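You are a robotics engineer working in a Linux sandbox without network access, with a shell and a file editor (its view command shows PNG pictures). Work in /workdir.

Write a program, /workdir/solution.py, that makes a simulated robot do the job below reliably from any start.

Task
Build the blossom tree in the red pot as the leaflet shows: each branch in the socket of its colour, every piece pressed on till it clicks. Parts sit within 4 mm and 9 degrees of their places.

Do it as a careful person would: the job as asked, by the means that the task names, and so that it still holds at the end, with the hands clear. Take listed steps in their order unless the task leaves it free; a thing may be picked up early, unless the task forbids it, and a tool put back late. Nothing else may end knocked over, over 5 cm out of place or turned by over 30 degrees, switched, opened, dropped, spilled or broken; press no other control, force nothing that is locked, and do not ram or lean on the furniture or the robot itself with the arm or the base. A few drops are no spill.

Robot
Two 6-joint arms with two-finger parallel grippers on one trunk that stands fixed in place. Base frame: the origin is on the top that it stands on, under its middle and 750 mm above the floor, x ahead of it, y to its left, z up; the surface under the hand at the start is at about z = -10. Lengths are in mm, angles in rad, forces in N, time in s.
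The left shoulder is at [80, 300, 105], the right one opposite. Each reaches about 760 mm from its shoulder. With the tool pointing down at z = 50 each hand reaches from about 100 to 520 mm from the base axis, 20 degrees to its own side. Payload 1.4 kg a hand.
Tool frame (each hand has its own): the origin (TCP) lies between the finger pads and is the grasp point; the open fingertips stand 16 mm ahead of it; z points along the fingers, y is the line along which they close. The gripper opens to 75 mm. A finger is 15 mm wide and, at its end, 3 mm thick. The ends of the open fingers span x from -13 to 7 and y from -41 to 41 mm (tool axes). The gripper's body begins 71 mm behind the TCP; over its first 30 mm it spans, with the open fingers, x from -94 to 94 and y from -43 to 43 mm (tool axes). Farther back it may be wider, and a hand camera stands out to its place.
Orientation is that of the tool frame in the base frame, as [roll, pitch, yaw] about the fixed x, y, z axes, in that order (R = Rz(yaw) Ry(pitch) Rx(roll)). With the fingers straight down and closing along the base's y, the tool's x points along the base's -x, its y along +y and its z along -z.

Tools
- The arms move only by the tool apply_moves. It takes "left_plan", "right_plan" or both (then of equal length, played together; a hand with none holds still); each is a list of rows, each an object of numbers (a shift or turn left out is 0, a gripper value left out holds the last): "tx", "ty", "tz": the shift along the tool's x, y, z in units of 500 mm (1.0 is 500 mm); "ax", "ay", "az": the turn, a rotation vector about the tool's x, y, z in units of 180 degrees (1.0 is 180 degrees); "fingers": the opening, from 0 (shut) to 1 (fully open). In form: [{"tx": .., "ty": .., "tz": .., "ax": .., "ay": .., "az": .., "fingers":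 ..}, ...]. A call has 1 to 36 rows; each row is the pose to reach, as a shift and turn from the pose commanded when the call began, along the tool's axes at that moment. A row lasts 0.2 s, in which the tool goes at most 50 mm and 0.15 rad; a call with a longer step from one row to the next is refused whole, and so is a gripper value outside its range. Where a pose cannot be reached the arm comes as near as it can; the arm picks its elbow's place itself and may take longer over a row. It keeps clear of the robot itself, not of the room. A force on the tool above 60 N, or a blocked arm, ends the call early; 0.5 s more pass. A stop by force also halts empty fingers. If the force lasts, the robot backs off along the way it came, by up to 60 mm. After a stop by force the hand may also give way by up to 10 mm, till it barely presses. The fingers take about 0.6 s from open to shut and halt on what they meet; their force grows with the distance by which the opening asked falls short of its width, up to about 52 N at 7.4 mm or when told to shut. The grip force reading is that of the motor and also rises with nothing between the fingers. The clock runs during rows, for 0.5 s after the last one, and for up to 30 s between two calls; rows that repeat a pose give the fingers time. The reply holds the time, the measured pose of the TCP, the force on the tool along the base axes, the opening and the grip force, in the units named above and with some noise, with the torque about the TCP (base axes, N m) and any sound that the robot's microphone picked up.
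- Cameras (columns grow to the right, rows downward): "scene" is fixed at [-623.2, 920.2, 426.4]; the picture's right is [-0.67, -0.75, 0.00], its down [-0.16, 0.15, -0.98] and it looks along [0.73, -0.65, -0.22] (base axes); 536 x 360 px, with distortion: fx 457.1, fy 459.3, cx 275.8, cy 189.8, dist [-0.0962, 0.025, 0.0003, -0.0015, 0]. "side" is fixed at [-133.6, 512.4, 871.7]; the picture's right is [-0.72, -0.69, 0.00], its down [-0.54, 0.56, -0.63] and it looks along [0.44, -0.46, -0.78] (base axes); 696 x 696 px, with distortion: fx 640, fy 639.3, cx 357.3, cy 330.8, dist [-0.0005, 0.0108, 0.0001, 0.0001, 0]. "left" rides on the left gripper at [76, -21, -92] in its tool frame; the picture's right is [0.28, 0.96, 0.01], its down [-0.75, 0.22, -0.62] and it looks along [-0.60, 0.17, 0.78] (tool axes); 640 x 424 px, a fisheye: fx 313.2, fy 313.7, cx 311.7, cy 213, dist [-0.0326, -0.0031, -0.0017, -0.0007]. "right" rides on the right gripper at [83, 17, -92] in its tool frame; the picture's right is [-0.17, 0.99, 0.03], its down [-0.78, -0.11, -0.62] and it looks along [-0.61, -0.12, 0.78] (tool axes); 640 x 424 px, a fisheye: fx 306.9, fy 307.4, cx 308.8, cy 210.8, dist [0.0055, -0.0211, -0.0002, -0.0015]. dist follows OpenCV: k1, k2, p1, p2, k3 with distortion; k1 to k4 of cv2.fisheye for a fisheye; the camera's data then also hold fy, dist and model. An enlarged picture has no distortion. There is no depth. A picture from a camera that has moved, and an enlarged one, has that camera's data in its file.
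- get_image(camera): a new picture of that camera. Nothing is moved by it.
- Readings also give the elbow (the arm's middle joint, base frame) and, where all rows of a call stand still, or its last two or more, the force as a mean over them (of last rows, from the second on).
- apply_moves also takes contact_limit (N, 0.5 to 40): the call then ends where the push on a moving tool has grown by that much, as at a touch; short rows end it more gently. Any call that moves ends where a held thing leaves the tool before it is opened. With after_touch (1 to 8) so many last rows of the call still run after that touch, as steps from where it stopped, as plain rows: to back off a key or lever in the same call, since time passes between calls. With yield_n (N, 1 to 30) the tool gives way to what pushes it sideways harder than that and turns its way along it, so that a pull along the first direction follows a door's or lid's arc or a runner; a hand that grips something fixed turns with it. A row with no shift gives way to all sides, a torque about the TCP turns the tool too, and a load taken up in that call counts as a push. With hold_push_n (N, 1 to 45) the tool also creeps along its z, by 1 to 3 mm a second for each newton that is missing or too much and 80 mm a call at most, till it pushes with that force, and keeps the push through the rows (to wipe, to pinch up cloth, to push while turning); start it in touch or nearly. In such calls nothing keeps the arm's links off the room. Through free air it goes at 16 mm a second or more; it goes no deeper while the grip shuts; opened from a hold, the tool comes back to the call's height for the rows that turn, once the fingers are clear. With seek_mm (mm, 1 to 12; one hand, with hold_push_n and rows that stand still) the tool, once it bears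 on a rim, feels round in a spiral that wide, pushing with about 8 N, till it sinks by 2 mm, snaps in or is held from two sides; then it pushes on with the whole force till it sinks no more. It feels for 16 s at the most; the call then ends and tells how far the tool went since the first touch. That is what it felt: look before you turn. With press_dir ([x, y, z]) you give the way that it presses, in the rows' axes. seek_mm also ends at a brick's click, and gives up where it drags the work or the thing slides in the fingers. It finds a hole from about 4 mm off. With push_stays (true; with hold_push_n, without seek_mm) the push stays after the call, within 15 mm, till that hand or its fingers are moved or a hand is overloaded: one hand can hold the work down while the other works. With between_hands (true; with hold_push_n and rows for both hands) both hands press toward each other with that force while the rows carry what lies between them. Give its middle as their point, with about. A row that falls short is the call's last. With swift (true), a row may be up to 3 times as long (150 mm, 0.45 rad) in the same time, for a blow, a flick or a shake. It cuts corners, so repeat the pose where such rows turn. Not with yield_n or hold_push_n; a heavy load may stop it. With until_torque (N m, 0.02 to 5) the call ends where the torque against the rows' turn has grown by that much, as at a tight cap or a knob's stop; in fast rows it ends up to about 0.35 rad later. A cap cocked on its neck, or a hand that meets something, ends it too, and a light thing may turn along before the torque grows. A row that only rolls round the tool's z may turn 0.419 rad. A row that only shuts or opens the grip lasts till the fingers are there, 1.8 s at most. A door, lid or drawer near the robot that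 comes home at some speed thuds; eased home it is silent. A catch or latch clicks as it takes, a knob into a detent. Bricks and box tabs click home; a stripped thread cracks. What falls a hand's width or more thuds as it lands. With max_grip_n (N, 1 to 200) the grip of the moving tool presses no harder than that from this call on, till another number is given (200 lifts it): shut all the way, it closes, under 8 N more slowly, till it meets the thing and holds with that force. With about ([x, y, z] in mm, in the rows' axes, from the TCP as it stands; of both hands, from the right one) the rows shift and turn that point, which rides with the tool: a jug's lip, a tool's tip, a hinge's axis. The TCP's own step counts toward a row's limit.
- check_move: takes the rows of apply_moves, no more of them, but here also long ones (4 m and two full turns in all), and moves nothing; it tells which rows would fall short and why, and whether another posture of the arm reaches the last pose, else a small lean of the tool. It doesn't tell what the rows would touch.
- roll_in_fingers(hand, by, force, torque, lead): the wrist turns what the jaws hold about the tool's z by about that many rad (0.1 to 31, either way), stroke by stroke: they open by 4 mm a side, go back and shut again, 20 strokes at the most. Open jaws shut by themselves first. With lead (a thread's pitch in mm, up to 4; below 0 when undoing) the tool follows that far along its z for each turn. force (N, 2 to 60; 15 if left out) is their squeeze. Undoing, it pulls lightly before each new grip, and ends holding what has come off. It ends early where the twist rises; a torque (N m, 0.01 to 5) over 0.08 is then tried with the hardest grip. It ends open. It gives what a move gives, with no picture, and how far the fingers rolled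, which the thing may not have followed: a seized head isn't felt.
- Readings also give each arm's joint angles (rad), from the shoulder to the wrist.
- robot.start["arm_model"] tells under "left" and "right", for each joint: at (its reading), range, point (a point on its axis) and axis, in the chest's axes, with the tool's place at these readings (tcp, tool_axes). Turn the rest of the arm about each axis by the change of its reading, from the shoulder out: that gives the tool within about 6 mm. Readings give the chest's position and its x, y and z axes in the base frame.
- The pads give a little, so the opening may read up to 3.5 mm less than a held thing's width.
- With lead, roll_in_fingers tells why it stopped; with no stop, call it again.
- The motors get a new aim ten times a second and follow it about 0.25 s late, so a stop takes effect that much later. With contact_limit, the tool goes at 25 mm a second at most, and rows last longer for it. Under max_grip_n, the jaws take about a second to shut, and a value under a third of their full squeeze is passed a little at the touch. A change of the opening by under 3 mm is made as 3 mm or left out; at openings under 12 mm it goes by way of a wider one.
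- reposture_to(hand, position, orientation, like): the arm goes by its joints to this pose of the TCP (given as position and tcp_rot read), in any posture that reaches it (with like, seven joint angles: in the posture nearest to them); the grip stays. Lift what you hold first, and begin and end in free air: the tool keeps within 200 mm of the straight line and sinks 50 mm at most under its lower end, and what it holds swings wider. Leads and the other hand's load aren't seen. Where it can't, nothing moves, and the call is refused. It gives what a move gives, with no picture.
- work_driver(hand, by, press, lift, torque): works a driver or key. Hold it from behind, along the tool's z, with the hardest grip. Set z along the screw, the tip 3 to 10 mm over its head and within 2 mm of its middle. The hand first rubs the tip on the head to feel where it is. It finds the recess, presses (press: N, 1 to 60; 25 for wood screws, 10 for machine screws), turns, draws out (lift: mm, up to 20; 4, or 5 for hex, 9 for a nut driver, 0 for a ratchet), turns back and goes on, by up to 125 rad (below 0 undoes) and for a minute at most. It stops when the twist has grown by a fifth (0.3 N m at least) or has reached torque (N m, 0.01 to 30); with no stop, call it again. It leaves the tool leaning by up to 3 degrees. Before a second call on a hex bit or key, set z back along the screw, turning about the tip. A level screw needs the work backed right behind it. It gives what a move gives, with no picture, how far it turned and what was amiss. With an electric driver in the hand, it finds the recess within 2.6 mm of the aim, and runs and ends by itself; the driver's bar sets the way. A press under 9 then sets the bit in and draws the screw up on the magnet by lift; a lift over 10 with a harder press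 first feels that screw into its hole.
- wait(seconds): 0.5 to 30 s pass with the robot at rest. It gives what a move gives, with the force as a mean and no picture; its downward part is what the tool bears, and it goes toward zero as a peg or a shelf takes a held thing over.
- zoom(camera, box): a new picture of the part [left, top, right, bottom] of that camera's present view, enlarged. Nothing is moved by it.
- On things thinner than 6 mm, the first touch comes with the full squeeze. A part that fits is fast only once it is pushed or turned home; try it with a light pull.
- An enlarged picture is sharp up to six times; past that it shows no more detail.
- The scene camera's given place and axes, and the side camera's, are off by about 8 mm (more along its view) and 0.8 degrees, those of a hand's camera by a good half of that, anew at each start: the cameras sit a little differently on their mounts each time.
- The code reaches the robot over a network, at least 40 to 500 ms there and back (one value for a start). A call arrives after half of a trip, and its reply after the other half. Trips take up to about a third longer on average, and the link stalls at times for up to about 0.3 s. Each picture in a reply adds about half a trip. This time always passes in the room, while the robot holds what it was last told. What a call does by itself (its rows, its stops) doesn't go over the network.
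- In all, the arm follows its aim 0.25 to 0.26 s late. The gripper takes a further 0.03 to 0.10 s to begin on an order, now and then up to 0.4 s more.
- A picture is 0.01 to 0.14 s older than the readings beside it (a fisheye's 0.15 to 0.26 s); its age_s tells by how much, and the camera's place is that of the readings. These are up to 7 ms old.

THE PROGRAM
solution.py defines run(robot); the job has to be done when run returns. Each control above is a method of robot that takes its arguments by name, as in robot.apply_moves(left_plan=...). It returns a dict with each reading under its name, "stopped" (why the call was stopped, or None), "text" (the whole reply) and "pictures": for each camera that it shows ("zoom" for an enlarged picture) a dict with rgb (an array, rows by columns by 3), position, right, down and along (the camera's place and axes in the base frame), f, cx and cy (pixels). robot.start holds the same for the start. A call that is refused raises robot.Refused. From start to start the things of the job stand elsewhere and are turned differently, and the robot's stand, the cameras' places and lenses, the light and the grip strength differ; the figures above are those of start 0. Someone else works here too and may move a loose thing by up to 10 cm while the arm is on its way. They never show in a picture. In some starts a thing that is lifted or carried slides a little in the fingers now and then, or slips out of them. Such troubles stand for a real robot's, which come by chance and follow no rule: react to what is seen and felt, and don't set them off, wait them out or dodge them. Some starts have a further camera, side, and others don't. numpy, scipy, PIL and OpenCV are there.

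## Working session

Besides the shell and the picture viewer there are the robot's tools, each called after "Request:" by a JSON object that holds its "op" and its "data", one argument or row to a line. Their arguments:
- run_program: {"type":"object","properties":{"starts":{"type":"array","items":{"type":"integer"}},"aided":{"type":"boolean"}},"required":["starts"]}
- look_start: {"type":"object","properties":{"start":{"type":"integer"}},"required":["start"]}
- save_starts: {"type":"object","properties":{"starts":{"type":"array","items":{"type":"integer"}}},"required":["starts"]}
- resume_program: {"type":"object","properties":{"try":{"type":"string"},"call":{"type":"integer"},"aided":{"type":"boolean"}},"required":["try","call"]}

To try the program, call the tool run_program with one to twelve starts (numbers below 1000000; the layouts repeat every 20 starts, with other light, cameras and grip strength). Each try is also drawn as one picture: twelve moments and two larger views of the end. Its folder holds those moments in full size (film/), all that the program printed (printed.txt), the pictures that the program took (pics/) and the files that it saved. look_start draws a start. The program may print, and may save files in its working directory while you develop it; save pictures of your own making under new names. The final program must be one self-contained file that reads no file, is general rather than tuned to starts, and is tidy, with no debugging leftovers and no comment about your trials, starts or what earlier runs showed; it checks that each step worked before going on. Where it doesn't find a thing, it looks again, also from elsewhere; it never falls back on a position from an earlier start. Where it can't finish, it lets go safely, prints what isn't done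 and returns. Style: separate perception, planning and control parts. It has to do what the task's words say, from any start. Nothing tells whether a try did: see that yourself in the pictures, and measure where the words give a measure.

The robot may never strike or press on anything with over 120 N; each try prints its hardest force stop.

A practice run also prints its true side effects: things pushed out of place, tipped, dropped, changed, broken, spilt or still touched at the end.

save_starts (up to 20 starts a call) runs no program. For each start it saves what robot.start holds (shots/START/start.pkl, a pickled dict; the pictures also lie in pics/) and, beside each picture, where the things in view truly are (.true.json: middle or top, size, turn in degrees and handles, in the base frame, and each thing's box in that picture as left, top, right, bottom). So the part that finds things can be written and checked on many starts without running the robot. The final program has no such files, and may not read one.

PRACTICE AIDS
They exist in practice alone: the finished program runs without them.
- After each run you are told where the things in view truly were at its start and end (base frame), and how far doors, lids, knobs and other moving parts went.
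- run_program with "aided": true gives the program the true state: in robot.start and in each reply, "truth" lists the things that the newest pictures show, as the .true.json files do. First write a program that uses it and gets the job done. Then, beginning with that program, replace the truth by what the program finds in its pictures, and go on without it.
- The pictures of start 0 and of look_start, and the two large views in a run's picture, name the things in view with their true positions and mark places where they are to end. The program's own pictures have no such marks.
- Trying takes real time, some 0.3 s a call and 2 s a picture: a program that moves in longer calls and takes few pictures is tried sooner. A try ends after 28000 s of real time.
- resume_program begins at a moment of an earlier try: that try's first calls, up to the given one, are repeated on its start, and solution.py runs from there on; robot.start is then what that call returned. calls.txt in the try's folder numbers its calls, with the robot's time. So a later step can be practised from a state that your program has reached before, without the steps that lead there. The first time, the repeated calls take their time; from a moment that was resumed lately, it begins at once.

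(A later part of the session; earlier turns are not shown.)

```bash
cd /workdir; cat src/80_run.py src/60_job.py
```

```text
# ======================================================================================
# The job: the leaflet's steps
# ======================================================================================

# The leaflet's order, and what goes on each twig.
BRANCH_ORDER = ("blue", "red", "green", "white")
FLOWER_ORDER = ("red", "blue", "white", "green")
TWIG_FLOWERS = {"right": "sprig", "left": "blossom", "tip": "blossom"}
ATTEMPTS, REGRIPS = 7, 4


class Builder:
    """Works through the leaflet, and sorts things out when a step goes wrong."""

    def __init__(self, robot):
        self.crew = Crew(robot)
        self.survey, self.chooser = Survey(self.crew), Chooser(self.crew)
        self.belief, self.fitter = self.crew.belief, Fitter(self.crew, self.chooser)
        self.pot, self.first_yaw, self.flowers, self.todo = None, 0.0, [], []

    def take_stock(self):
        self.pot, trunk, branches = self.survey.find_wood()
        self.first_yaw = yaw_of(self.pot.pose())
        limbs = [BranchPart(colour, branches[colour], trunk) for colour in BRANCH_ORDER]
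        pins = [(kind, branches[colour], twig, branch_pin(colour, twig), limbs)
                for colour in FLOWER_ORDER for twig, kind in TWIG_FLOWERS.items()]
        pins += [("blossom", trunk, twig, CROWN_PINS[twig], []) for twig in ("right", "left")]
        self.flowers = [Thing(self.belief, kind, flower_shape(kind)) for kind, *_ in pins]
        self.todo = [TrunkPart("trunk", trunk, self.pot, np.eye(4)), *limbs]
        self.todo += [FlowerPart(flower, self.flowers, *pin[1:])
                      for flower, pin in zip(self.flowers, pins)]
        self.find_flowers(self.flowers)

    def find_flowers(self, flowers):
        """Finds some flowers, with a close look at each stray one, which may have toppled."""
        task = copy(self.todo[-1])
        for task.thing in self.survey.find_flowers(flowers):
            self.fitter.look_at(task)

    def spins_to(self, angle):
        """The steps of a turn about the pot's axis that ends at an angle from its first yaw."""
        frame = self.pot.pose()
        steps = np.linspace(0, self.first_yaw + angle - yaw_of(frame), 13)
        return frame @ upright((0, 0, 0), steps) @ inverse(frame)

    def choose_turn(self, hand, trunk):
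        """By how much to turn the pot, if the work would else be too cramped."""
        pot, options = self.pot, [(0.0, 0.0)]
        space = self.crew.space(hand, ignore=[pot, *self.belief.arms])
        for angle in np.array([0, -12, -22, 12, 22]) * DEG:
            spins = self.spins_to(angle)
            if space.clearance(hand.arm.joints_for(spins @ hand.arm.pose())).min() > 3:
                with self.belief.imagining():
                    pot.local = spins[-1] @ pot.local
                    trunk.take_as_seated()
                    ease = self.chooser.ease(self.todo[1:])
                options.append((ease * (1 - abs(angle)), angle))
                if ease == 1:
                    break
        return max(options, key=first)[1]

    def turn_tree(self, hand, trunk):
        """Turns the pot by the trunk; in several goes where it lags behind the hand."""
        pot, helper, angle = self.pot, self.crew.other(hand), self.choose_turn(hand, trunk)
        for past in np.sign(angle) * np.array([2, 4, 6]) * DEG:
            if np.sign(angle) * (self.first_yaw + angle - yaw_of(pot.pose())) < 1.5 * DEG:
                break
            self.crew.park(helper)
            tools = self.spins_to(angle + past) @ hand.arm.pose()
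            pot.hand_to(hand.arm)
            try:
                hand.creep(tools, free=False)
                hand.line(hand.arm.pose(), free=False)
            finally:
                pot.stand(upright(pot.pose()[:3, 3], yaw_of(pot.pose())), POT_HEIGHT, 2.0)
            self.fitter.post_helper(hand, trunk)
            trunk.thing.loosen(0.5, 2 * DEG)
            self.fitter.watch([hand, helper], trunk)

    def move_neighbour(self, part):
        """Takes away the flower that hems in those for a part the most."""
        pairs = [(norm(other.centre() - flower.centre()), other) for flower in part.loose()
                 for other in self.flowers if other.is_loose() and other not in part.choices]
        distance, neighbour = min(pairs, key=first, default=(np.inf, None))
        if distance < 60:
            task = copy(part)
            task.thing, task.choices = neighbour, [neighbour]
            self.mount(self.chooser.stop(task))

    def choose_flower(self, part):
        """Settles which flower a part gets; gives the hand for it.

        A flower that this hand cannot take well is first stood on a free place of the table.
        """
        part.thing = next(flower for flower in part.choices if flower.holder is None)
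        hands, enough = self.crew.hands, 0.0
        if part.holder:
            left, right = (self.chooser.rate_placing(hand, part).max() for hand in hands)
            hands, enough = [hands[int(right > min(left, 0.45))]], 0.2 * max(left, right)
        for regrips_left in range(REGRIPS if part.holder else 0, -1, -1):
            rating, flower, hand = self.chooser.best_flower(hands, part)
            if rating > enough or not part.loose() or not regrips_left:
                break
            stop = self.chooser.stop(part)
            if self.chooser.best_flower(self.crew.hands, stop)[0]:
                self.mount(stop)
                hands, enough = self.crew.hands, enough / 4
            else:
                self.move_neighbour(part)
        if flower is None:
            part.thing.turn_known = False
            raise Cramped(f"no {part.thing.name} can be gripped")
        part.thing = flower
        return hand

    def choose_hand(self, part):
        """Gives the hand for a part's wood, which is first righted if it has fallen awkwardly."""
        thing = part.thing
        for regrips_left in range(REGRIPS if part.holder else 0, -1, -1):
            left, right = (self.chooser.best_grip(hand, part)[0] for hand in self.crew.hands)
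            racked = all(norm(thing.pose() - rack) < 8 for rack in thing.taken_from[:1])
            if max(left, right) > (0 if racked else 0.015) or not regrips_left:
                return self.crew.hands[int(right > 2 * left)]
            self.mount(self.chooser.stop(part))

    def fetch(self, part):
        """Gets a part's thing into a hand that can place it."""
        hand = self.choose_flower(part) if isinstance(part, FlowerPart) else self.choose_hand(part)
        self.fitter.pick(hand, part)
        return hand

    def advance(self, part):
        """Does what is left to do for a part."""
        if not part.placed:
            hand = self.crew.carrier(part.thing) or self.fetch(part)
            if not part.clicked():
                self.fitter.bring(hand, part)
                self.fitter.insert(hand, part)
            if part.clicked() and part.holder is self.pot:
                self.turn_tree(hand, part)
            self.fitter.release(hand, part)
        if part.holder and not part.clicked():
            self.fitter.push_home(part)

    def put_back(self, part):
        self.advance(self.chooser.stop(part))

    def free_hands(self, part):
        """Gets both hands into free air; gives the one that still holds a part's thing."""
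        carrier = self.crew.carrier(part.thing)
        if carrier and carrier.holds():
            carrier.line(raised(carrier.arm.pose(), part.depth + 5))
        elif carrier:
            part.thing.put(None, part.thing.taken_from[-1], [3] * 3 + [3 * DEG] * 3)
            part.reshape()
            carrier, part.thing.turn_known = None, False
        for hand in self.crew.hands:
            if hand is not carrier and 3 < hand.arm.opening < part.opening - 3:
                hand.grip(part.opening)
            self.crew.back_off(hand)
        return carrier

    def recover(self, part, trouble):
        """Finds out afresh how things stand after a step went wrong."""
        if part.clicked() and not part.placed:
            return
        crew, thing, carrier = self.crew, part.thing, self.free_hands(part)
        if isinstance(trouble, Cramped):
            part.brush = min(part.brush + 2, 6)
            self.survey.find_leaflet()
        if carrier and (isinstance(trouble, BadGrip)
                        or not self.fitter.see(carrier, part, 2, 5 * DEG)):
            part.bad_grips.append(inverse(thing.local))
            self.put_back(part)
        if part.holder and (carrier or part.placed):
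            self.survey.find_tree(self.pot, crew.other(carrier))
        if part.holder and part.placed and not part.clicked() and not self.fitter.is_seated(part):
            part.placed = False
            thing.hand_to(None)
        if thing.holder is None and not thing.turn_known:
            if thing in self.flowers:
                self.survey.missed_at.append(thing.centre())
                self.find_flowers([flower for flower in self.flowers
                                   if not (flower.holder or flower.turn_known)])
            elif not self.fitter.look_at(part, enough=0.7):
                self.survey.find_fallen(thing)

    def mount(self, part):
        trouble = None
        for _ in range(ATTEMPTS):
            try:
                if trouble:
                    self.recover(part, trouble)
                return self.advance(part)
            except Trouble as error:
                print(f"{part.name}: {error}")
                trouble = error
        raise Trouble(f"the {part.name} could not be fitted")

    def build(self):
        while self.todo:
            self.mount(self.todo[0])
            self.todo.pop(0)

    def leave(self):
        """Puts down what is still held and takes both hands clear."""
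        for part in self.todo[:1]:
            with suppress(Trouble):
                if self.free_hands(part):
                    self.put_back(part)
        for step in (self.crew.let_go, self.crew.back_off, self.crew.park):
            for hand in self.crew.hands:
                with suppress(Trouble):
                    step(hand)


def run(robot):
    builder = Builder(robot)
    try:
        builder.take_stock()
        builder.build()
    except Exception as trouble:
        print(f"Stopped: {trouble}.")
        print("Not done:", ", ".join(part.name for part in builder.todo) or "the whole tree")
    builder.leave()
# ======================================================================================
# The job: moving about and finding the parts
# ======================================================================================

ROBOT_FIXTURES = [box((-200, -65, -50), (65, 65, 700)), box((15, -410, -50), (105, 410, 25))]
UNSEEN_GROUND = [box((130, -700, -50), (700, 900, 75)), box((310, -30, 0), (700, 270, 160)),
                 box((420, -400, 0), (800, 900, 270))]
# Where a hand goes to overlook the table: its bearing from the shoulder and its heading, degrees.
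LOOKOUTS = {"left": ((-45, -45), (-15, -15), (25, 25), (40, -65), (5, 105), (-55, 45)),
            "right": ((55, 55), (25, 25), (-10, -10), (-40, 65), (20, -55), (60, -45), (60, -15))}
PARKED = {"left": (25, 25), "right": (-10, -10)}
KIT_AREA, FALL_AREA = ((110, 500), (-120, 620)), ((70, 560), (-180, 640))
FLOWER_AREAS = {"left": ((80, 560), (-100, 560)), "right": ((80, 560), (-540, 120))}
LEAFLET_AREA, LEAFLET_YAWS = ((380, 620), (-330, 280)), np.arange(-36, 37, 3) * DEG
POT_YAWS, ALL_YAWS = np.arange(-60, 61, 6) * DEG, np.arange(0, 360, 3) * DEG
SIZES = np.linspace(0.85, 1.15, 7)


def furniture(trunk, branches):
    """Boxes around the racks, the stand, the wall, the neighbouring work place and, lastly, all the
    room where the leaflet may stand."""
    middle, half = leaning_box(14 * DEG, (0, -580, -40), (300, 120, 300))
    around_stand = [box((-27, -38, -40), (27, 38, 0)), box((260, -900, -40), (600, 1200, 900)),
                    box((-300, 375, -40), (300, 1200, 25)), box((100, 430, -40), (300, 1200, 270)),
                    (pose(at=(62, 0, -TRUNK_IN_STAND)) @ middle, half)]
    parts = [(branch, box((-19, -50, -40), (28, 50, 5))) for branch in branches]
    parts += [(trunk, part) for part in around_stand]
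    return [(upright(thing.pose()[:3, 3], yaw_of(thing.pose())) @ middle, half)
            for thing, (middle, half) in parts]


class Crew:
    """Both hands with what they know: moves that avoid the room, and looking at things."""

    def __init__(self, robot):
        self.belief, self.rng = Belief(), np.random.default_rng(0)
        self.belief.fixtures = ROBOT_FIXTURES + UNSEEN_GROUND
        self.hands = [Hand(robot, self.belief, side) for side in SHOULDERS]
        self.left, self.right = self.hands

    def space(self, hand, **options):
        return Space(self.belief, hand.arm, **options)

    def go(self, hand, goals, gap=14.0, opening=None, tries=3):
        """Moves to the first of some postures that a free path leads to.

        The fingers take a new opening on the way, or at the end if they start close to something.
        """
        space, start = self.space(hand, opening=opening), hand.arm.joints()
        if opening is not None and space.clearance(start)[0] < abs(opening - hand.arm.opening) / 3:
            arrived = self.go(hand, goals, gap, None, tries)
            if arrived:
                hand.grip(opening)
            return arrived
        for goal, _ in zip(goals, range(tries)):
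            for wanted, rounds in ((max(gap, 30), 40), (max(gap, 20), 60), (gap, 250)):
                path = plan_path(space, start, goal, wanted, self.rng, rounds)
                if path:
                    hand.follow(path, opening)
                    return True
        return False

    def face(self, hand, target, distance, gap=14.0, opening=None, **options):
        """Brings a hand's camera to where it sees a target."""
        space = self.space(hand, opening=opening)
        return self.go(hand, viewpoints(space, target, distance, gap, self.rng, **options), gap,
                       opening)

    def lookout(self, hand, bearing, heading):
        """A high posture near the shoulder from which a hand overlooks the table."""
        tool = pose(tool_turn(0, 0.16) @ about(Z, (bearing - heading) * DEG), (235, 0, 80))
        return hand.arm.offset + joints_for(upright((0, 0, 0), bearing * DEG) @ tool)

    def other(self, hand):
        return self.left if hand is self.right else self.right

    def carrier(self, thing):
        return next((hand for hand in self.hands if thing.holder is hand.arm), None)

    def park(self, hand):
        """Takes a hand out of the other one's way; that one may have to make room first."""
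        for mover in (hand, self.other(hand), hand):
            goal = self.lookout(mover, *PARKED[mover.side])
            if (norm(goal - mover.arm.joints()) < 0.1 or self.go(mover, [goal])) and mover is hand:
                return
        raise Trouble(f"the {hand.side} hand has no free way back")

    def reach(self, hand, tool, gap=12.0, opening=None):
        if not self.go(hand, [hand.arm.joints_for(tool)], gap, opening):
            raise Trouble(f"the {hand.side} hand has no free way")

    def let_go(self, hand):
        """Lowers what a hand holds till it all but touches something, and opens the fingers."""
        for thing in [thing for thing in self.belief.things if thing.holder is hand.arm]:
            tools = raised(hand.arm.pose(), -np.arange(0, 400, 2))
            hand.line(tools[np.argmax(self.space(hand).clearance(hand.arm.joints_for(tools)) < 1)])
            hand.grip(hand.arm.opening + 15)
            thing.hand_to(None)

    def back_off(self, hand):
        """Draws a hand straight back if it is close to something."""
        space, tool = self.space(hand), hand.arm.pose()
        if space.clearance(hand.arm.joints())[0] < 12:
            hand.line(pose(at=way_out(space, tool)[1]) @ tool, 8.0)


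class Survey:
    """Finds the parts and calibrates the arms on them."""

    def __init__(self, crew):
        self.crew, self.belief, self.seen_from, self.leaflet = crew, crew.belief, {}, None
        self.missed_at = []  # where a close look did not show the flower that was expected

    def learn_camera(self, hand):
        """Draws the hand back, then finds the camera's colour cast and its place on the hand."""
        arm = hand.arm
        for lookout in ((0, 0),) + LOOKOUTS[hand.side]:
            hand.follow([arm.joints(), self.crew.lookout(hand, *lookout)], opening=30)
            arm.gains = np.ones(3)
            arm.gains = grey_gains(hand.wide_picture().rgb)
            pictures = []
            for opening in (30, FULL_OPENING):
                hand.play([hand.aim], opening)
                pictures.append(hand.picture(carry(arm.pose(), 5 * Z), opening + 45))
            if fit_mount(self.belief, pictures):
                return
        raise Trouble(f"the {hand.side} camera does not show the fingers")

    def overlook(self, hand, lookouts):
        pictures = []
        for bearing, heading in lookouts:
            self.crew.go(hand, [self.crew.lookout(hand, bearing, heading)])
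            pictures.append(hand.wide_picture())
        return pictures

    def fresh_view(self, hand, target, size, distance, gap, stride=1.0):
        """A picture of a target from a posture unlike those that the hand has looked from."""
        earlier = self.seen_from.setdefault(hand.side, [hand.arm.joints()])
        self.crew.face(hand, target, distance, gap, spare=0.75 * distance[0],
                       cost=lambda joints, _: (abs(cdist(joints, earlier).min(1) - stride)
                                               + 0.2 * norm(joints - earlier[-1], axis=1)))
        earlier.append(hand.arm.joints())
        return hand.picture(target, size)

    def find(self, hand, thing, colour, pictures, search, put):
        """Tries a thing in the poses that a search gives; looks from elsewhere till it is found."""
        belief = self.belief
        for aside in (0, -15, 15, -30):
            if aside:
                pictures = self.overlook(hand, np.add(LOOKOUTS[hand.side], aside))
            before, results = belief.snapshot(), []
            for frame in search(belief, pictures, thing.shape):
                for picture in pictures:
                    put(frame)
                    share = observe(belief, picture, [thing]).get(thing, 0)
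                    if share and colour_share(belief, picture, thing, colour) > 0.5:
                        results.append((share * picture.share_shown(thing), belief.snapshot()))
                    belief.restore(before)
            share, state = max(results, key=first, default=(0, None))
            if share > 0.55:
                belief.restore(state)
                hand.sync()
                return
        raise Trouble(f"the {thing.name} was not found")

    def find_upright(self, hand, thing, colour, pictures, height, doubt=3.0, **options):
        self.find(hand, thing, colour, pictures,
                  partial(sweep, height=height, area=KIT_AREA, **options),
                  partial(thing.stand, height=height, shift=doubt))

    def find_fallen(self, wood):
        crew, left = self.crew, self.crew.left
        pictures, space = self.look_round(left), crew.space(left, ignore=[wood])
        self.find(left, wood, "bark", pictures,
                  partial(hunt, area=FALL_AREA, room=space.room, rng=crew.rng),
                  partial(wood.put, None, spreads=[3] * 3 + [5 * DEG] * 3))

    def calibrate(self, hand, things, gap):
        """Learns an arm's errors from several views of some things."""
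        belief, pictures = self.belief, []
        unknown = belief.cov.copy()
        for stride in (0.0, 0.5, 0.9, 1.3, 1.3, 1.3):
            target = np.mean([thing.centre() for thing in things], 0)
            pictures.append(self.fresh_view(hand, target, 270, (190, 280), gap, stride))
            observe(belief, pictures[-1], things)
        # The first updates were linearised far from the truth, so the pictures are taken in anew.
        belief.cov = unknown
        for picture in pictures:
            observe(belief, picture, things)
        self.crew.go(hand, [self.crew.lookout(hand, *LOOKOUTS[hand.side][0])], gap)

    def find_wood(self):
        """Finds the pot, the trunk and the branches, and from them the furniture around."""
        crew, belief, left = self.crew, self.belief, self.crew.left
        for hand in crew.hands:
            self.learn_camera(hand)
        pot, trunk = Thing(belief, "pot", pot_shape()), Thing(belief, "trunk", trunk_shape())
        branches = {c: Thing(belief, f"{c} branch", branch_shape(c)) for c in SOCKETS}
        self.find_upright(left, pot, "dark", self.overlook(left, LOOKOUTS["left"][:1]), POT_HEIGHT,
                          doubt=20.0, yaws=POT_YAWS, sizes=SIZES, cell=3.0)
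        self.calibrate(left, [pot], 30.0)
        pictures = self.overlook(left, LOOKOUTS["left"])
        self.find_upright(left, trunk, "bark", pictures, TRUNK_IN_STAND, yaws=ALL_YAWS)
        for colour, branch in branches.items():
            self.find_upright(left, branch, colour, pictures, BRANCH_IN_RACK, yaws=ALL_YAWS)
            branch.loosen(0, DEG)
        for thing in [*branches.values(), trunk]:
            belief.fixtures = ROBOT_FIXTURES + furniture(trunk, branches.values())
            view = self.fresh_view(left, thing.centre(), 1.3 * thing.shape.size, (150, 240), 30.0)
            observe(belief, view, belief.things)
        belief.fixtures = ROBOT_FIXTURES + furniture(trunk, branches.values())
        crew.go(left, [crew.lookout(left, 0, 0)])
        belief.fixtures.append(box((100, -600, -50), (600, 0, 40)))
        self.calibrate(crew.right, [pot, trunk], 35.0)
        belief.fixtures.pop()
        return pot, trunk, branches

    def find_tree(self, pot, hand):
        """Looks whether the pot, with all that is on it, is still in place; else searches it."""
        belief = self.belief
        tree = [thing for thing in belief.things if thing.root() is pot]
        self.crew.park(self.crew.other(hand))
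        pot.loosen([8, 8, 0], [0, 0, 6 * DEG])
        for stride in (0.0, 0.5):
            picture = self.fresh_view(hand, pot.point(40 * Z), 270, (190, 300), 25.0, stride)
            shares = observe(belief, picture, tree)
            if sum(shares.values()) > 0.55 * len(tree):
                return
        self.find_upright(hand, pot, "bark" if tree[1:] else "dark",
                          self.overlook(hand, LOOKOUTS[hand.side][:2]), POT_HEIGHT,
                          yaws=POT_YAWS, cell=3.0)

    def look_round(self, hand, aside=0):
        self.crew.park(self.crew.other(hand))
        return self.overlook(hand, np.add(LOOKOUTS[hand.side], aside))

    def find_leaflet(self):
        """Frees the room that was kept for the leaflet, but for where two searches both find it."""
        if self.leaflet is None:
            shape, aside = leaflet_shape(), self.crew.rng.uniform(-12, 12)
            pictures = [view for hand in self.crew.hands for view in self.look_round(hand, aside)]
            one, other = (sweep(self.belief, views, shape, 0, LEAFLET_AREA, LEAFLET_YAWS, SIZES,
                                cell=4.0)[0] for views in (pictures[::2], pictures[1::2]))
            if norm(one - other) < 20:
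                (middle, half), self.leaflet = shape.boxes[0], between(one, other, [0.5])[0]
                self.belief.fixtures[-1] = self.leaflet @ middle, half

    def spot(self, hand, aside, enough):
        """The kinds and the heads' places of likely flowers that a hand sees, the best first."""
        pictures, spots, space = self.look_round(hand, aside), [], self.crew.space(hand)
        for score, kind, head in spot_flowers(self.belief, pictures, FLOWER_AREAS[hand.side]):
            score *= 0.8 ** sum(norm(place - head) < 20 for place in self.missed_at)
            if score > enough and space.room(head[None] + 6 * Z) > 1:
                spots.append((score, kind, head))
        return [spot[1:] for spot in sorted(spots, key=first, reverse=True)]

    def find_flowers(self, flowers):
        """Looks for loose flowers afresh; gives those that it finds astray from the pegs.

        Those that it does not find stay out of the way.
        """
        belief, crew, missing, strays = self.belief, self.crew, list(flowers), []
        for hand in crew.hands:
            crew.park(hand)
        for flower in flowers:
            flower.forget()
        for look in ((crew.right, 0, 0.42), (crew.left, 0, 0.45),
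                     (crew.right, -12, 0.2), (crew.left, 12, 0.2)):
            for kind, head in self.spot(*look) if missing else ():
                flower = next((flower for flower in missing if flower.name == kind), None)
                if flower and not belief.loose_near(head, 22):
                    flower.stand(upright(head), BOARD_HEIGHT)
                    foot = head - belief.scale * FLOWER_HEAD * Z
                    if (norm(flower.pose()[:3, 3] - foot) > 3
                            or min(norm(belief.pegs - foot, axis=1), default=0) > 10):
                        flower.local = upright(foot)
                        flower.loosen([4, 4, 6], 0)
                        strays.append(flower)
                    missing.remove(flower)
        if not len(belief.pegs):
            belief.pegs = np.reshape([flower.pose()[:3, 3] for flower in flowers
                                      if flower not in missing + strays], (-1, 3))
        return strays
```

```bash
cd /workdir; sed -n 1,340p src/70_fitting.py
```

```text
# ======================================================================================
# The job: the parts, how each is handled (Chooser plans it, Fitter does it)
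# ======================================================================================

STEADYING_FORCE = 18.0
ALL_ROUND = range(0, 360, 12), range(-50, 51, 10)  # turns of a grip about a limb and along it
FLOWER_CORNERS = {"left": SHOULDERS["left"], "right": SHOULDERS["right"] + [70, -70, 0]}


class Part:
    """A place on the tree, the thing that goes there, and how that is handled.

    Each kind tells: depth, how far the thing sinks onto its seat; lead, from how far on it has
    surely found it; nose, its point that goes first; top, its point to press on; turns, by how many
    degrees it may be turned on its seat; opening, width and squeeze of the fingers; held_forces and
    forces, the pushes to try while it is held and with the fingertips; give and stir for those;
    reserves, the push that the placing hand should be able to give and the one that it must.  Wood
    also tells its rests: the directions in its axes that point down when it lies on the table, the
    handiest first.
    """

    anchors = ()  # the parts on which the other hand may hold the tree down while this is pressed

    def __init__(self, name, thing, holder, seat):
        self.name, self.thing, self.holder, self.nominal_seat = name, thing, holder, seat
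        self.belief, self.placed, self.earlier_clicks = holder.belief, False, np.inf
        self.rest, self.brush, self.bad_grips, self.bad_presses = None, 0.0, [], []

    def seat(self):
        if self.holder is None:
            return self.nominal_seat
        return self.holder.pose() @ pose(self.nominal_seat[:3, :3],
                                         self.belief.scale * self.nominal_seat[:3, 3])

    def elsewhere(self, place, rest=None):
        """The task of putting the thing in its rack instead, or on the table in a rest."""
        other = copy(self)
        other.holder, other.nominal_seat, other.rest = None, place, rest
        other.reserves, other.held_forces, other.bad_grips = (1, 1), (1,), []
        return other

    def best_turn(self, ratings):
        """Of the ratings of grips that differ only by a turn about the seat, the best."""
        return ratings.reshape(len(self.turns), -1).max(0)

    def guesses(self, wide):
        """Poses to look for the thing in; it may have swivelled between the fingers, or tilted."""
        local, middle = self.thing.local, self.thing.shape.centre
        if not wide:
            return local[None]
        if isinstance(self.thing.holder, Arm):
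            return swivels(np.arange(-60, 61, 10) * DEG) @ local
        return local @ pose(turn(np.vstack([0 * Z, 18 * DEG * ring(6)])), middle) @ pose(at=-middle)

    def as_placed(self, grips):
        """For some grips, the tool's poses against the seat."""
        return grips if self.rest is None else laid_down(self.thing, self.rest, grips)

    def worth(self, grips):
        """From 0 to 1, how well some grips serve where there is room for them."""
        return 1.0 if self.rest is None else np.exp(-overlean(self.rest, grips) / 0.12)

    def grips_across(self, knots, shares, spins, tilts):
        """Grips across a limb, at some shares of its length, in which the fingers miss the rest."""
        curve, balls = limb_curve(self.belief.scale * np.array(knots)), self.thing.balls()
        grips = []
        for share in shares:
            (*point, radius), along = curve(share), unit(curve(share, 1)[:3])
            level = unit(along * [1, 1, 0] + 1e-6)
            heading = np.arctan2(level[1], level[0]) / DEG
            tools = fingertips_at((0, 0, 0), (heading, heading + 180), tilts)
            if self.has_fallen():
                tools = pose(towards(level, along, angle_between(level, along))) @ tools
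            tools = (pose(about(along, np.array(spins) * DEG), point)[:, None] @ tools
                     @ pose(at=(4.5 if self.has_fallen() else 7) * Z))
            shut = hand_balls(max(2.5 * radius - 1.5, 9), -200 * Z)
            grips += [tool for tool in np.vstack(tools)
                      if ball_gaps(balls, moved_balls(tool, shut)).min() > -0.8]
        return np.reshape(grips, (-1, 4, 4))

    def has_fallen(self):
        return lean_of(self.thing.pose()) > 15 * DEG

    def take_as_seated(self):
        self.thing.holder, self.thing.local = self.holder, inverse(self.holder.pose()) @ self.seat()

    def reshape(self):
        """Gives the thing the shape that it has in its present holder."""

    def summit(self):
        return self.thing.point(self.top)

    def bearable(self):
        """The push on the seat that does not tip the pot."""
        point = carry(inverse(self.holder.root().pose()), self.seat()[:3, 3]) / self.belief.scale
        return POT_LEAST_WEIGHT / max(norm(point[:2] / POT_FOOT, 4) - 1, 0.01)

    def clicked(self):
        """Whether there was a click since the thing was brought to its seat."""
        return self.belief.clicks > self.earlier_clicks

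    def offset(self):
        return inverse(self.seat()) @ self.thing.pose()

    def sits(self):
        offset = self.offset()
        return norm(offset[:3, 3] - Z) < 3.5 and lean_of(offset) < 8 * DEG

    def tool_at(self, height):
        """Where the hand that holds the thing has to be for it to hover over its seat."""
        return self.seat() @ pose(at=height * Z) @ self.as_placed(inverse(self.thing.local))

    def height(self):
        """How far the held thing is above its seat."""
        return carry(self.thing.holder.pose() @ inverse(self.tool_at(0)) - np.eye(4),
                     self.seat()[:3, 3])[2]


class TrunkPart(Part):
    depth, lead, nose, top, turns = TRUNK_PEG, 3.2, -TRUNK_PEG * Z, TRUNK_FORK, (0,)
    opening, width, squeeze, give, stir = 31, 13.0, 200, 10, 0.15
    reserves, held_forces, forces = (48, 48), (12, 19, 26, 33, 40, 48), (20, 28, 35, 42, 49, 56)
    rests = unit(np.array([[95, 5, -32], [45, 81, -37], [42, -80, -43]]))

    def grips(self):
        """From above across the fork; once it has fallen, from any side at fork or crown."""
        if not self.has_fallen():
            point = self.belief.scale * np.array([-2, -3, 88])
            return fingertips_at(point, (-90, 90), range(0, 41, 8))
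        handles = [(TRUNK_STEM, (0.88,))] + [(crown_knots(name), (0.45,)) for name in CROWN_PINS]
        return np.vstack([self.grips_across(*handle, *ALL_ROUND) for handle in handles])

    def worth(self, grips):
        """It is pressed in only by a grip on the fork."""
        if self.holder:
            return norm(carry(grips, PINCH[None])[..., 0, :2], axis=-1) < 13
        return super().worth(grips)


class BranchPart(Part):
    depth, lead, nose, top, turns = BRANCH_PEG, 3.2, -BRANCH_PEG * Z, BRANCH_CUBE_TOP * Z, (0,)
    opening, width, squeeze, give, stir = 17, 9.0, 200, 10, 0.05
    reserves, held_forces, forces = (0, 0), (), (12, 20, 28, 35, 42, 49, 56)
    rests = unit(np.array([[30, -37, -88], [28, -5, -96], [25, 70, -67], [-31, -91, -28]]))

    HANDLES = {"tip": (0.57, 0.6, 0.63, 0.66, 0.7), "left": (0.35, 0.45, 0.55),
               "right": (0.35, 0.45, 0.55)}  # how far along each limb it may be gripped

    def __init__(self, colour, branch, trunk):
        super().__init__(f"{colour} branch", branch, trunk, SOCKETS[colour])
        self.colour = colour

    def grips(self):
        """Across the limb or a twig: from above; once it has fallen, from any side."""
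        handles, angles = self.HANDLES, (range(-36, 37, 9), range(-15, 41, 5))
        if self.has_fallen():
            handles, angles = dict.fromkeys(handles, np.arange(0.2, 0.9, 0.08)), ALL_ROUND
        return np.vstack([self.grips_across(branch_knots(self.colour, name), shares, *angles)
                          for name, shares in handles.items()])


class FlowerPart(Part):
    depth, lead, nose, top, turns = PIN_HEIGHT, 1.6, np.zeros(3), 23 * Z, range(0, 360, 15)
    opening, width, squeeze, give, stir = 42, 25.0, 7, 7, 0.05
    # Under a harder push, a held flower can slide between the fingers or be levered off its pin.
    reserves, held_forces, forces = (20, 9), (4,), (9, 13, 17, 20, 24, 28, 32, 36, 40)

    TILTS = np.array([-30, -20, -9, 3, 15, 25, 35])  # of the fingers against the stem
    STEEP_TILTS = np.array([42, 50, 58, 70, 85, 139, 145, 155])  # for toppled flowers

    def __init__(self, flower, flowers, holder, twig, pin, anchors):
        name = f"{flower.name} on the {holder.name} ({twig})"
        super().__init__(name, flower, holder, pose(at=pin))
        self.choices = [other for other in flowers if other.name == flower.name]
        self.anchors = anchors

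    def loose(self):
        return [flower for flower in self.choices if flower.is_loose()]

    def guesses(self, wide):
        """A flower may also have toppled, and its turn about the stem may be unknown."""
        thing, poses, head = self.thing, super().guesses(wide), self.belief.scale * 15 * Z
        if wide and not isinstance(thing.holder, Arm):
            leans = [about(Z, way * DEG) @ about(Y, lean * DEG) for lean in FLOWER_RESTS
                     for way in range(0, 360, 24 if lean % 180 else 360)]
            poses = pose(np.array(leans), carry(thing.local, head)) @ pose(at=-head)
        spins = np.arange(0, 72, 18 if wide else 72 if thing.turn_known else 12) * DEG
        return (poses[:, None] @ upright((0, 0, 0), spins)).reshape(-1, 4, 4)

    def reshape(self):
        thing, ratio = self.thing, 1.0
        if isinstance(thing.holder, Arm):
            ratio = min(1.0, thing.holder.opening / self.belief.scale / FLOWER_WIDTH)
        thing.shape = flower_shape(thing.name, thing.local[1, :3], ratio)

    def grips(self):
        """Across the head; from below, a little nearer to the stem."""
        head, steep = self.belief.scale * 16 * Z, self.STEEP_TILTS
        tools = fingertips_at(head, self.turns, np.r_[self.TILTS, steep, -steep]) @ pose(at=7 * Z)
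        return raised(tools, -4.5 * (tools[:, 2, 2] > 0))

    def worth(self, grips):
        return overlean(-Z, grips) < 2 * DEG if self.holder else super().worth(grips)


class Chooser:
    """Plans with which hand, and how, a part is gripped, placed and pressed."""

    def __init__(self, crew):
        self.crew, self.belief = crew, crew.belief

    def space(self, hand, opening, ignore=()):
        """The room that a hand has once the other one is out of its way."""
        return Space(self.belief, hand.arm, opening, [*self.belief.arms, *ignore], wary=True)

    def rate_picking(self, hand, part, grips=None):
        grips, frame = part.grips() if grips is None else grips, part.thing.pose()
        space, balls = self.space(hand, part.opening), moved_balls(frame, part.thing.balls())
        under = np.r_[part.thing.centre()[:2], np.min(balls[:, 2] - balls[:, 3])]
        space.boxes.append(box(under - 35, under + [35, 35, 0]))  # whatever the thing lies on
        space.brush = part.brush
        return rate_tools(space, frame @ grips, part.depth + 6)

    def rate_placing(self, hand, part, grips=None):
        grips = part.grips() if grips is None else grips
        with self.belief.imagining():
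            if part.holder:
                part.take_as_seated()
            else:
                part.thing.forget()
            space, tools = self.space(hand, part.opening), part.seat() @ part.as_placed(grips)
            ample, scant = (rate_pressing(space, tools, part.seat()[:3, 3], force)
                            for force in part.reserves)
            weights = np.maximum(ample, 0.2 * scant) * (part.worth(grips) > 0)
            if isinstance(part, FlowerPart) and not part.holder:
                weights *= np.maximum(overlean(-Z, grips) < 10 * DEG, rate_regrips(space, tools))
            return rate_tools(space, tools, part.depth + 6, weights)

    def best_grip(self, hand, part):
        """The rating of the best grip for both picking and placing, and that grip."""
        grips = part.grips()
        placing = np.tile(part.best_turn(self.rate_placing(hand, part, grips)), len(part.turns))
        ways = norm(hand.arm.joints_for(part.thing.pose() @ grips) - hand.arm.joints(), axis=1)
        ratings = (self.rate_picking(hand, part, grips) * placing * part.worth(grips)
                   * novelty(grips, part.bad_grips))
        best = np.argmax(ratings * (1 - 0.1 * np.tanh(np.nan_to_num(ways))))
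        return ratings[best], grips[best]

    def best_flower(self, hands, part):
        """The rating of the best grip on a loose flower that suits a part, the flower and the hand.

        The left hand reaches few of them, so the right one begins with those at its own foot.
        """
        trial, best = copy(part), (0.0, None, None)
        for hand in hands:
            corner = FLOWER_CORNERS[hand.side]
            for trial.thing in sorted(part.loose(), key=lambda f: norm(f.centre() - corner)):
                rating = self.best_grip(hand, trial)[0]
                best = max(best, (rating, trial.thing, hand), key=first)
                if rating > 0.35:
                    break
        return best

    def bare_places(self, part, radius):
        """Places on the table with room for a part's thing and a hand, the most central first."""
        space, chosen = self.space(self.crew.left, 0, [part.thing]), []
        space.table = -np.inf
        places = flat_grid(((120, 460), (-200, 460)), 20.0).reshape(-1, 3) + self.belief.table * Z
        places = places[space.gaps(balls_at(places + 20 * Z, radius)) > 0]
        overhead = np.minimum(space.gaps(balls_at(places + 110 * Z, 120)), 0)
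        for place in places[np.argsort(norm(places - 250 * X, axis=1) - 5 * overhead)]:
            if all(norm(place - other) > 39 for other in chosen):
                chosen.append(place)
        return chosen

    def flower_stop(self, part):
        """The task of standing a flower where it can well be taken again for a part."""
        hands, carrier, trial = self.crew.hands, self.crew.carrier(part.thing), copy(part)

        def by_tilt(rate, task):
            return np.array([task.best_turn(rate(hand, task)) for hand in hands])

        placing, picking, best = by_tilt(self.rate_placing, part) + 1e-3, 1e-3, (0.0, None)
        for trial.thing in part.loose():
            picking = np.maximum(picking, by_tilt(self.rate_picking, trial))
        for place in self.bare_places(part, 45):
            stop = part.elsewhere(upright(place), -Z)
            there = by_tilt(self.rate_placing, stop)
            arriving, leaving = (np.max(there * need) / np.max(need) for need in (picking, placing))
            rating = min(leaving, self.turn_seat(carrier, stop) if carrier else arriving)
            best = max(best, (rating, stop), key=first)
            if rating > 0.45:
                break
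        return best[1]

    def wood_stop(self, part):
        """The task of putting wood back in its rack, or else of laying it down more handily."""
        thing, best = part.thing, (0.0, None)
        rack, carrier = (thing.taken_from + [thing.pose()])[0], self.crew.carrier(thing)
        places = self.bare_places(part, thing.shape.size / 2)[:12:4]
        stops = [part.elsewhere(place) for place in thing.taken_from[:1]]
        yaws = yaw_of(rack) + np.array([0, 45, -45, 90, -90, 135, -135, 180]) * DEG
        stops += [part.elsewhere(upright(place, yaw), rest)
                  for rest in part.rests for yaw in yaws for place in places]
        for hand in [carrier] if carrier else self.crew.hands:
            grips = inverse(thing.local)[None] if carrier else part.elsewhere(rack).grips()
            picking = np.ones(1) if carrier else self.rate_picking(hand, part, grips)
            grips, picking = grips[picking > 0], picking[picking > 0]
            for stop in stops if len(grips) else ():
                rating = np.max(picking * self.rate_placing(hand, stop, grips) * stop.worth(grips))
                best = max(best, (rating, stop), key=first)
                if rating > 0.05:
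                    return stop
        return best[1]

    def stop(self, part):
        """The task of setting a part's thing down, so that it can be gripped anew."""
        stop = self.flower_stop(part) if isinstance(part, FlowerPart) else self.wood_stop(part)
        if stop is None:
            raise Cramped(f"there is no way to set the {part.thing.name} down anew")
        return stop

    def turn_seat(self, hand, part):
        """Turns a round part's seat to suit the hand that holds its thing; gives the rating."""
        turned = upright((0, 0, 0), np.array(part.turns) * DEG)
        grips = turned @ inverse(part.thing.local)
        bends = norm(hand.arm.joints_for(part.seat() @ grips)[:, 4:], axis=1)
        ratings = self.rate_placing(hand, part, grips) * (1 - 0.1 * np.nan_to_num(bends))
        part.nominal_seat = part.nominal_seat @ turned[ratings.argmax()]
        return ratings.max()

    def can_place(self, hand, part):
        """Whether a thing can be brought onto its seat as it is held.

        The more grips have proved bad, the more of a brush against the tree is put up with.
        """
        space = self.crew.space(hand, ignore=[part.thing, *self.belief.arms])
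        joints = hand.arm.joints_for(np.array([part.tool_at(0), part.tool_at(part.depth + 9)]))
        return (part.worth(inverse(part.thing.local))
                and all(space.clearance(joints) > [-2.5 * len(part.bad_grips), 0]))
```

```bash
cd /workdir; sed -n 341,640p src/70_fitting.py
```

```text
    def presses(self, part):
        """Ways to press on a part, the best first: hand, tool pose, anchor and tool pose there."""
        options, point = [], part.summit()
        for hand in self.crew.hands:
            tools, ratings = rate_presses(self.space(hand, 0), point, part.forces[-1])
            near = norm(hand.arm.pose()[:3, 3] - point) < 90
            ratings *= (1 + near) * novelty(tools, part.bad_presses)
            for _ in range(min(3, np.count_nonzero(ratings))):
                tool = tools[ratings.argmax()]
                hold, *steadying = self.steadying(hand, tool, part)
                options.append((hold * ratings.max(), hand, tool, *steadying))
                ratings *= novelty(tools, [tool])
        return [option[1:] for option in sorted(options, key=first, reverse=True)]

    def steadying(self, hand, tool, part):
        """Where to hold the tree down, if at all, while a hand presses: rating, part, tool pose."""
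        best, helper = (min(part.bearable() / 28, 1) ** 6, None, None), self.crew.other(hand)
        joints = hand.arm.joints_for(raised(tool, 10))
        aim = joints + strain(hand.arm, joints, part.summit(), -part.forces[-1] * Z)
        with self.belief.imagining():
            hand.arm.read(hand.arm.reading_for(joints), 0)
            space = self.crew.space(helper, opening=0, wary=True)
        for anchor in part.anchors:
            lever = np.tanh(norm((anchor.summit() - part.summit())[:2]) / 120)
            if lever > 2 * best[0]:
                tools, ratings = rate_presses(space, anchor.summit(), STEADYING_FORCE)
                apart = arms_apart(helper.arm, helper.arm.joints_for(tools), hand.arm, aim)
                ratings *= 0.8 * lever * np.where(apart, 1, 0.3) * novelty(tools, part.bad_presses)
                best = max(best, (ratings.max(), anchor, tools[ratings.argmax()]), key=first)
        return best

    def ease(self, parts):
        """From 0 to 1, how much room there is for the hardest step with some parts."""
        def placing(hand, part):
            if isinstance(part, FlowerPart):
                return 3 * self.rate_placing(hand, part).max()
            return 18 * self.best_grip(hand, part)[0]

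        def pressing(hand, part):
            part.take_as_seated()
            return 10 * rate_presses(self.space(hand, 0), part.summit(), part.forces[-1])[1].max()

        least = 1.0
        with self.belief.imagining():
            for part, rate in product(parts, (placing, pressing)):
                rating = least and rate(self.crew.left, part)
                if rating < least:
                    least = np.clip(rate(self.crew.right, part), rating, least)
        return least


class Fitter:
    """Picks up parts, puts them on their seats and presses them home."""

    def __init__(self, crew, chooser):
        self.crew, self.belief, self.chooser = crew, crew.belief, chooser

    def see(self, hand, part, shift, spin, enough=0.5):
        """Looks at a part's thing, which may have moved a little; tells whether it is there."""
        belief, thing, doubt = self.belief, part.thing, part.thing.doubt()
        part.reshape()
        thing.loosen(shift, spin, thing.holder.pose() if isinstance(thing.holder, Arm) else None)
        picture = hand.picture(thing.centre(), 1.25 * thing.shape.size + max(20, 4 * doubt))
        before, best, result = belief.snapshot(), 0.0, belief.snapshot()
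        for wide, reach in ((False, 8.0), (True, max(14.0, 3 * doubt))):
            belief.restore(before)
            thing.loosen(5.0 * wide, 10 * DEG * wide, pose(at=thing.centre()))
            share = locate(belief, picture, thing, part.guesses(wide), reach)
            mistaken = thing.is_loose() and len(belief.loose_near(thing.centre(), 12)) > 1
            if share > max(enough, best + 0.05, 0.62 * wide) and not mistaken:
                best, result = share, belief.snapshot()
            if best > 0.75:
                break
        belief.restore(result)
        thing.turn_known = best > 0
        return thing.turn_known

    def approach(self, hand, part):
        """Brings the open fingers near a thing, looking at it on the way; gives the grip."""
        crew, thing, hoped = self.crew, part.thing, 0.0
        crew.park(crew.other(hand))
        for share in (1.0, 0.45, 0.45, 0.45):
            rating, grip = self.chooser.best_grip(hand, part)
            if rating <= 0.3 * hoped:
                raise Cramped(f"there is too little room to grip the {thing.name}")
            hoped, tool = rating, thing.pose() @ grip
            _, way = way_out(crew.space(hand, opening=part.opening), tool, 2.0)
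            if share == 1 or rows_needed(hand.arm.pose(), pose(at=way) @ tool) > 0.7:
                crew.reach(hand, pose(at=way) @ tool, opening=part.opening)
            if share < 1:
                hand.line(pose(at=share * way) @ tool)
            if not self.see(hand, part, [0.5, 0.5, 0.2], 0.5 * DEG):
                break
            change = inverse(tool) @ thing.pose() @ grip
            if share < 1 and norm(change[:3, 3]) < 4 and norm(turn_vector(change)) < 4 * DEG:
                return grip
        raise Trouble(f"the {thing.name} is not where it was")

    def pick(self, hand, part):
        thing, arm, part.earlier_clicks = part.thing, hand.arm, np.inf
        grip = self.approach(hand, part)
        thing.taken_from, thing.turn_known = thing.taken_from + [thing.pose()], False
        hand.line(thing.pose() @ grip)
        hand.settle(thing.pose() @ grip, FINGERTIP, 1.2)
        hand.grip(0, part.squeeze)
        if not hand.holds() or abs(arm.opening - self.belief.scale * part.width) > 6:
            raise Trouble(f"the fingers missed the {thing.name}")
        thing.turn_known = True
        thing.hand_to(arm)
        thing.local = pose(at=-Y * carry(thing.local @ grip, PINCH)) @ thing.local
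        hand.line(raised(arm.pose(), part.depth + 8))
        self.see(hand, part, [1.0, 0.4, 1.0], 3 * DEG, enough=0.7)
        if not hand.holds():
            raise Trouble(f"the {thing.name} is not in the hand")

    def watch(self, hands, part):
        """Measures a thing against its seat, allowing for either to have been shifted."""
        belief, thing = self.belief, part.thing
        pot = part.holder and part.holder.root()
        tree = [t for t in belief.things if t.root() is pot and t is not thing]
        part.reshape()
        view = (part.seat()[:3, 3] + thing.centre()) / 2, thing.shape.size + 50
        pictures = [hand.picture(*view) for hand in (hands if tree else hands[:1])]
        before, results = belief.snapshot(), []
        for shift, slide in ((0.3, 0.0), (6.0, 0.0), (6.0, 4.0)):
            belief.restore(before)
            thing.loosen(slide, 2 * slide * DEG, hands[0].arm.pose())
            if tree:
                pot.loosen([shift, shift, 0], [0, 0, 0.7 * shift * DEG])
            shares = [observe(belief, picture, [thing] + tree) for picture in pictures]
            own, *others = (max(seen.get(t, 0) for seen in shares) for t in [thing] + tree)
            worst = min(own, np.mean(sorted(others)[-2:] or [1]))
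            total = sum(sum(seen.values()) for seen in shares)
            results.append((total - 0.1 * len(results), worst, belief.snapshot()))
            if worst > 0.7:
                break
        _, worst, state = max(results, key=first)
        belief.restore(state)
        if worst < FITS and tree:
            raise Trouble(f"the {thing.name} or its seat is not where it should be")

    def bring(self, hand, part):
        """Carries a thing to above its seat."""
        self.chooser.turn_seat(hand, part)
        if part.holder and not self.chooser.can_place(hand, part):
            raise BadGrip(f"the {part.thing.name} cannot be placed as it is held")
        self.crew.park(self.crew.other(hand))
        self.crew.reach(hand, part.tool_at(part.depth + 9), 10.0)
        if part.holder:
            self.post_helper(hand, part)
            part.earlier_clicks = self.belief.clicks

    def post_helper(self, hand, part, anew=False):
        """Brings the other hand's camera to see a seat from the side, past the holding fingers.

        Posted anew, it takes a view unlike its present one.
        """
        helper, target = self.crew.other(hand), part.seat()[:3, 3] + part.depth * Z
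        own, present = (unit(target - h.arm.camera()[:3, 3]) for h in (hand, helper))
        tool = part.tool_at(0)
        seated, rim = hand.arm.joints_for(tool), carry(part.seat(), 4 * ring(4) + 3 * Z)
        past = strain(hand.arm, seated, target, -max(part.held_forces, default=0) * Z)
        aims = np.linspace(seated, seated + past, 4)

        def cost(joints, directions):
            rays = rim[:, None, None] - np.multiply.outer(np.arange(8, 40, 2), directions)
            hidden = in_fingers(carry(inverse(tool), rays), hand.arm.opening).any(1).mean(0)
            return (abs(directions @ own) + 0.8 * hidden
                    + anew * (directions @ present > np.cos(25 * DEG))
                    + 0.15 * norm(joints - helper.arm.joints(), axis=1)
                    - 3 * arms_apart(helper.arm, joints, hand.arm, aims))

        for farthest, spare, aside in ((260, 25, 0.4), (300, 30, 1.0), (360, 70, 1.0)):
            if self.crew.face(helper, target, (140, farthest), cost=cost, spare=spare, aside=aside):
                break

    def insert(self, hand, part):
        """Feels a hovering thing onto its seat, and presses it on if its grip allows that."""
        thing, depth = part.thing, self.belief.scale * part.depth

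        def measure(share):
            thing.loosen(share * np.array([2.5, 0.4, 2.5]) + 0.1,
                         share * np.array([2, 4, 2]) * DEG + 0.005, hand.arm.pose())
            self.watch([hand, self.crew.other(hand)], part)

        measure(1.0)
        for misses, radius in enumerate((1.5, 2.0, 2.5)):
            if misses and part.holder:
                hand.line(part.tool_at(depth + 9))
                self.post_helper(hand, part, anew=True)
                measure(1.0)
            hand.line(part.tool_at(depth + 4))
            measure(0.1)
            nose, seat = carry(thing.local, self.belief.scale * part.nose), part.seat()[:3, 3]
            hand.settle(part.tool_at(depth + 3), nose, 1.0)
            hand.feel_down(part.tool_at(depth + 1.5), part.tool_at(depth - 6), radius, seat)
            if part.height() > depth - part.lead:
                continue
            hand.line(part.tool_at(0.5), 3.0, free=False)
            if part.height() > 4 and part.rest is None:
                wobble = (3 + misses) * DEG
                hand.feel_down(part.tool_at(part.height()), part.tool_at(0), 0.5, seat, wobble)
            if part.height() < 4 or part.rest is not None:
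                if not part.clicked():
                    hand.press(seat, part.held_forces, part.give, part.stir)
                if part.clicked() or not part.holder:
                    return
                part.held_forces = ()
                measure(1.0)
                if part.sits():
                    return
        raise BadGrip(f"the {part.name} does not go on")

    def release(self, hand, part):
        part.thing.hand_to(part.holder)
        if part.holder:
            part.take_as_seated()
        part.reshape()
        part.placed = True
        hand.grip(part.opening)
        self.crew.back_off(hand)
        if part.holder:
            self.check_seated([hand, self.crew.other(hand)], part)
        elif not self.see(hand, part, 2, 6 * DEG, enough=0.62):
            raise Trouble(f"the {part.thing.name} did not stay as it was put")

    def check_seated(self, hands, part):
        part.thing.loosen(1.0, 2 * DEG)
        part.thing.root().loosen([1.5, 1.5, 0], [0, 0, DEG])
        self.watch(hands, part)
        if not part.sits():
            raise Trouble(f"the {part.name} does not sit right")

    def look_at(self, part, enough=0.5):
        """Looks closely for a thing, from several sides if need be; gives the hand that sees it."""
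        place = part.thing.centre()
        for hand in sorted(self.crew.hands, key=lambda hand: norm(place - SHOULDERS[hand.side])):
            self.crew.park(self.crew.other(hand))
            if (self.crew.face(hand, place, (140, 260), aside=0.8)
                    and self.see(hand, part, 2, 5 * DEG, enough)):
                return hand
        return None

    def is_seated(self, part):
        hand = self.look_at(part)
        if hand:
            self.watch([hand], part)
        return bool(hand) and part.sits()

    def choose_press(self, part):
        """Clears the way for the hand that is to press on a part; gives the forces and the way."""
        crew = self.crew
        for hand, tool, anchor, helper_tool in self.chooser.presses(part):
            for mover in crew.hands if anchor else [crew.other(hand)]:
                crew.park(mover)
            joints = hand.arm.joints_for(tool)
            per_newton = strain(hand.arm, joints, part.summit(), -Z)
            forces = list(part.forces)
            while forces[-1] >= part.forces[-1] / 2:
                if hand.can_aim_at(joints + forces[-1] * per_newton):
                    return forces, hand, tool, anchor, helper_tool
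                forces.pop()
        raise Trouble(f"there is no room to press on the {part.name}")

    @contextmanager
    def touching(self, hand, part, stance):
        """Keeps the shut fingers of a hand on a part meanwhile, in a pose against its top."""
        def tool(height):
            return pose(at=part.summit() + height * Z) @ stance

        _, way = way_out(self.crew.space(hand, opening=0), tool(8))
        self.crew.reach(hand, pose(at=way) @ tool(8), 10.0, opening=0)
        hand.line(tool(8))
        self.watch([hand], part)
        hand.settle(tool(3), FINGERTIP)
        hand.line(tool(-0.5), 2.0, free=False)
        yield
        hand.line(tool(8), free=False)
        self.crew.back_off(hand)

    def push_home(self, part):
        """Presses a thing on with the fingertips; the other hand keeps the tree from tipping."""
        forces, hand, tool, anchor, helper_tool = self.choose_press(part)
        helper, stance = self.crew.other(hand), pose(at=-part.summit()) @ tool
        part.bad_presses.append(tool)
        with ExitStack() as stack:
            if anchor:
                part.bad_presses.append(helper_tool)
                helper_stance = pose(at=-anchor.summit()) @ helper_tool
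                stack.enter_context(self.touching(helper, anchor, helper_stance))
                stack.enter_context(helper.bearing_on(anchor.summit(), STEADYING_FORCE))
            with self.touching(hand, part, stance):
                if not part.clicked():
                    hand.press(part.summit(), forces, part.give, part.stir)
        self.check_seated([hand], part)
        if not part.clicked():
            raise Trouble(f"the {part.name} did not click")
```

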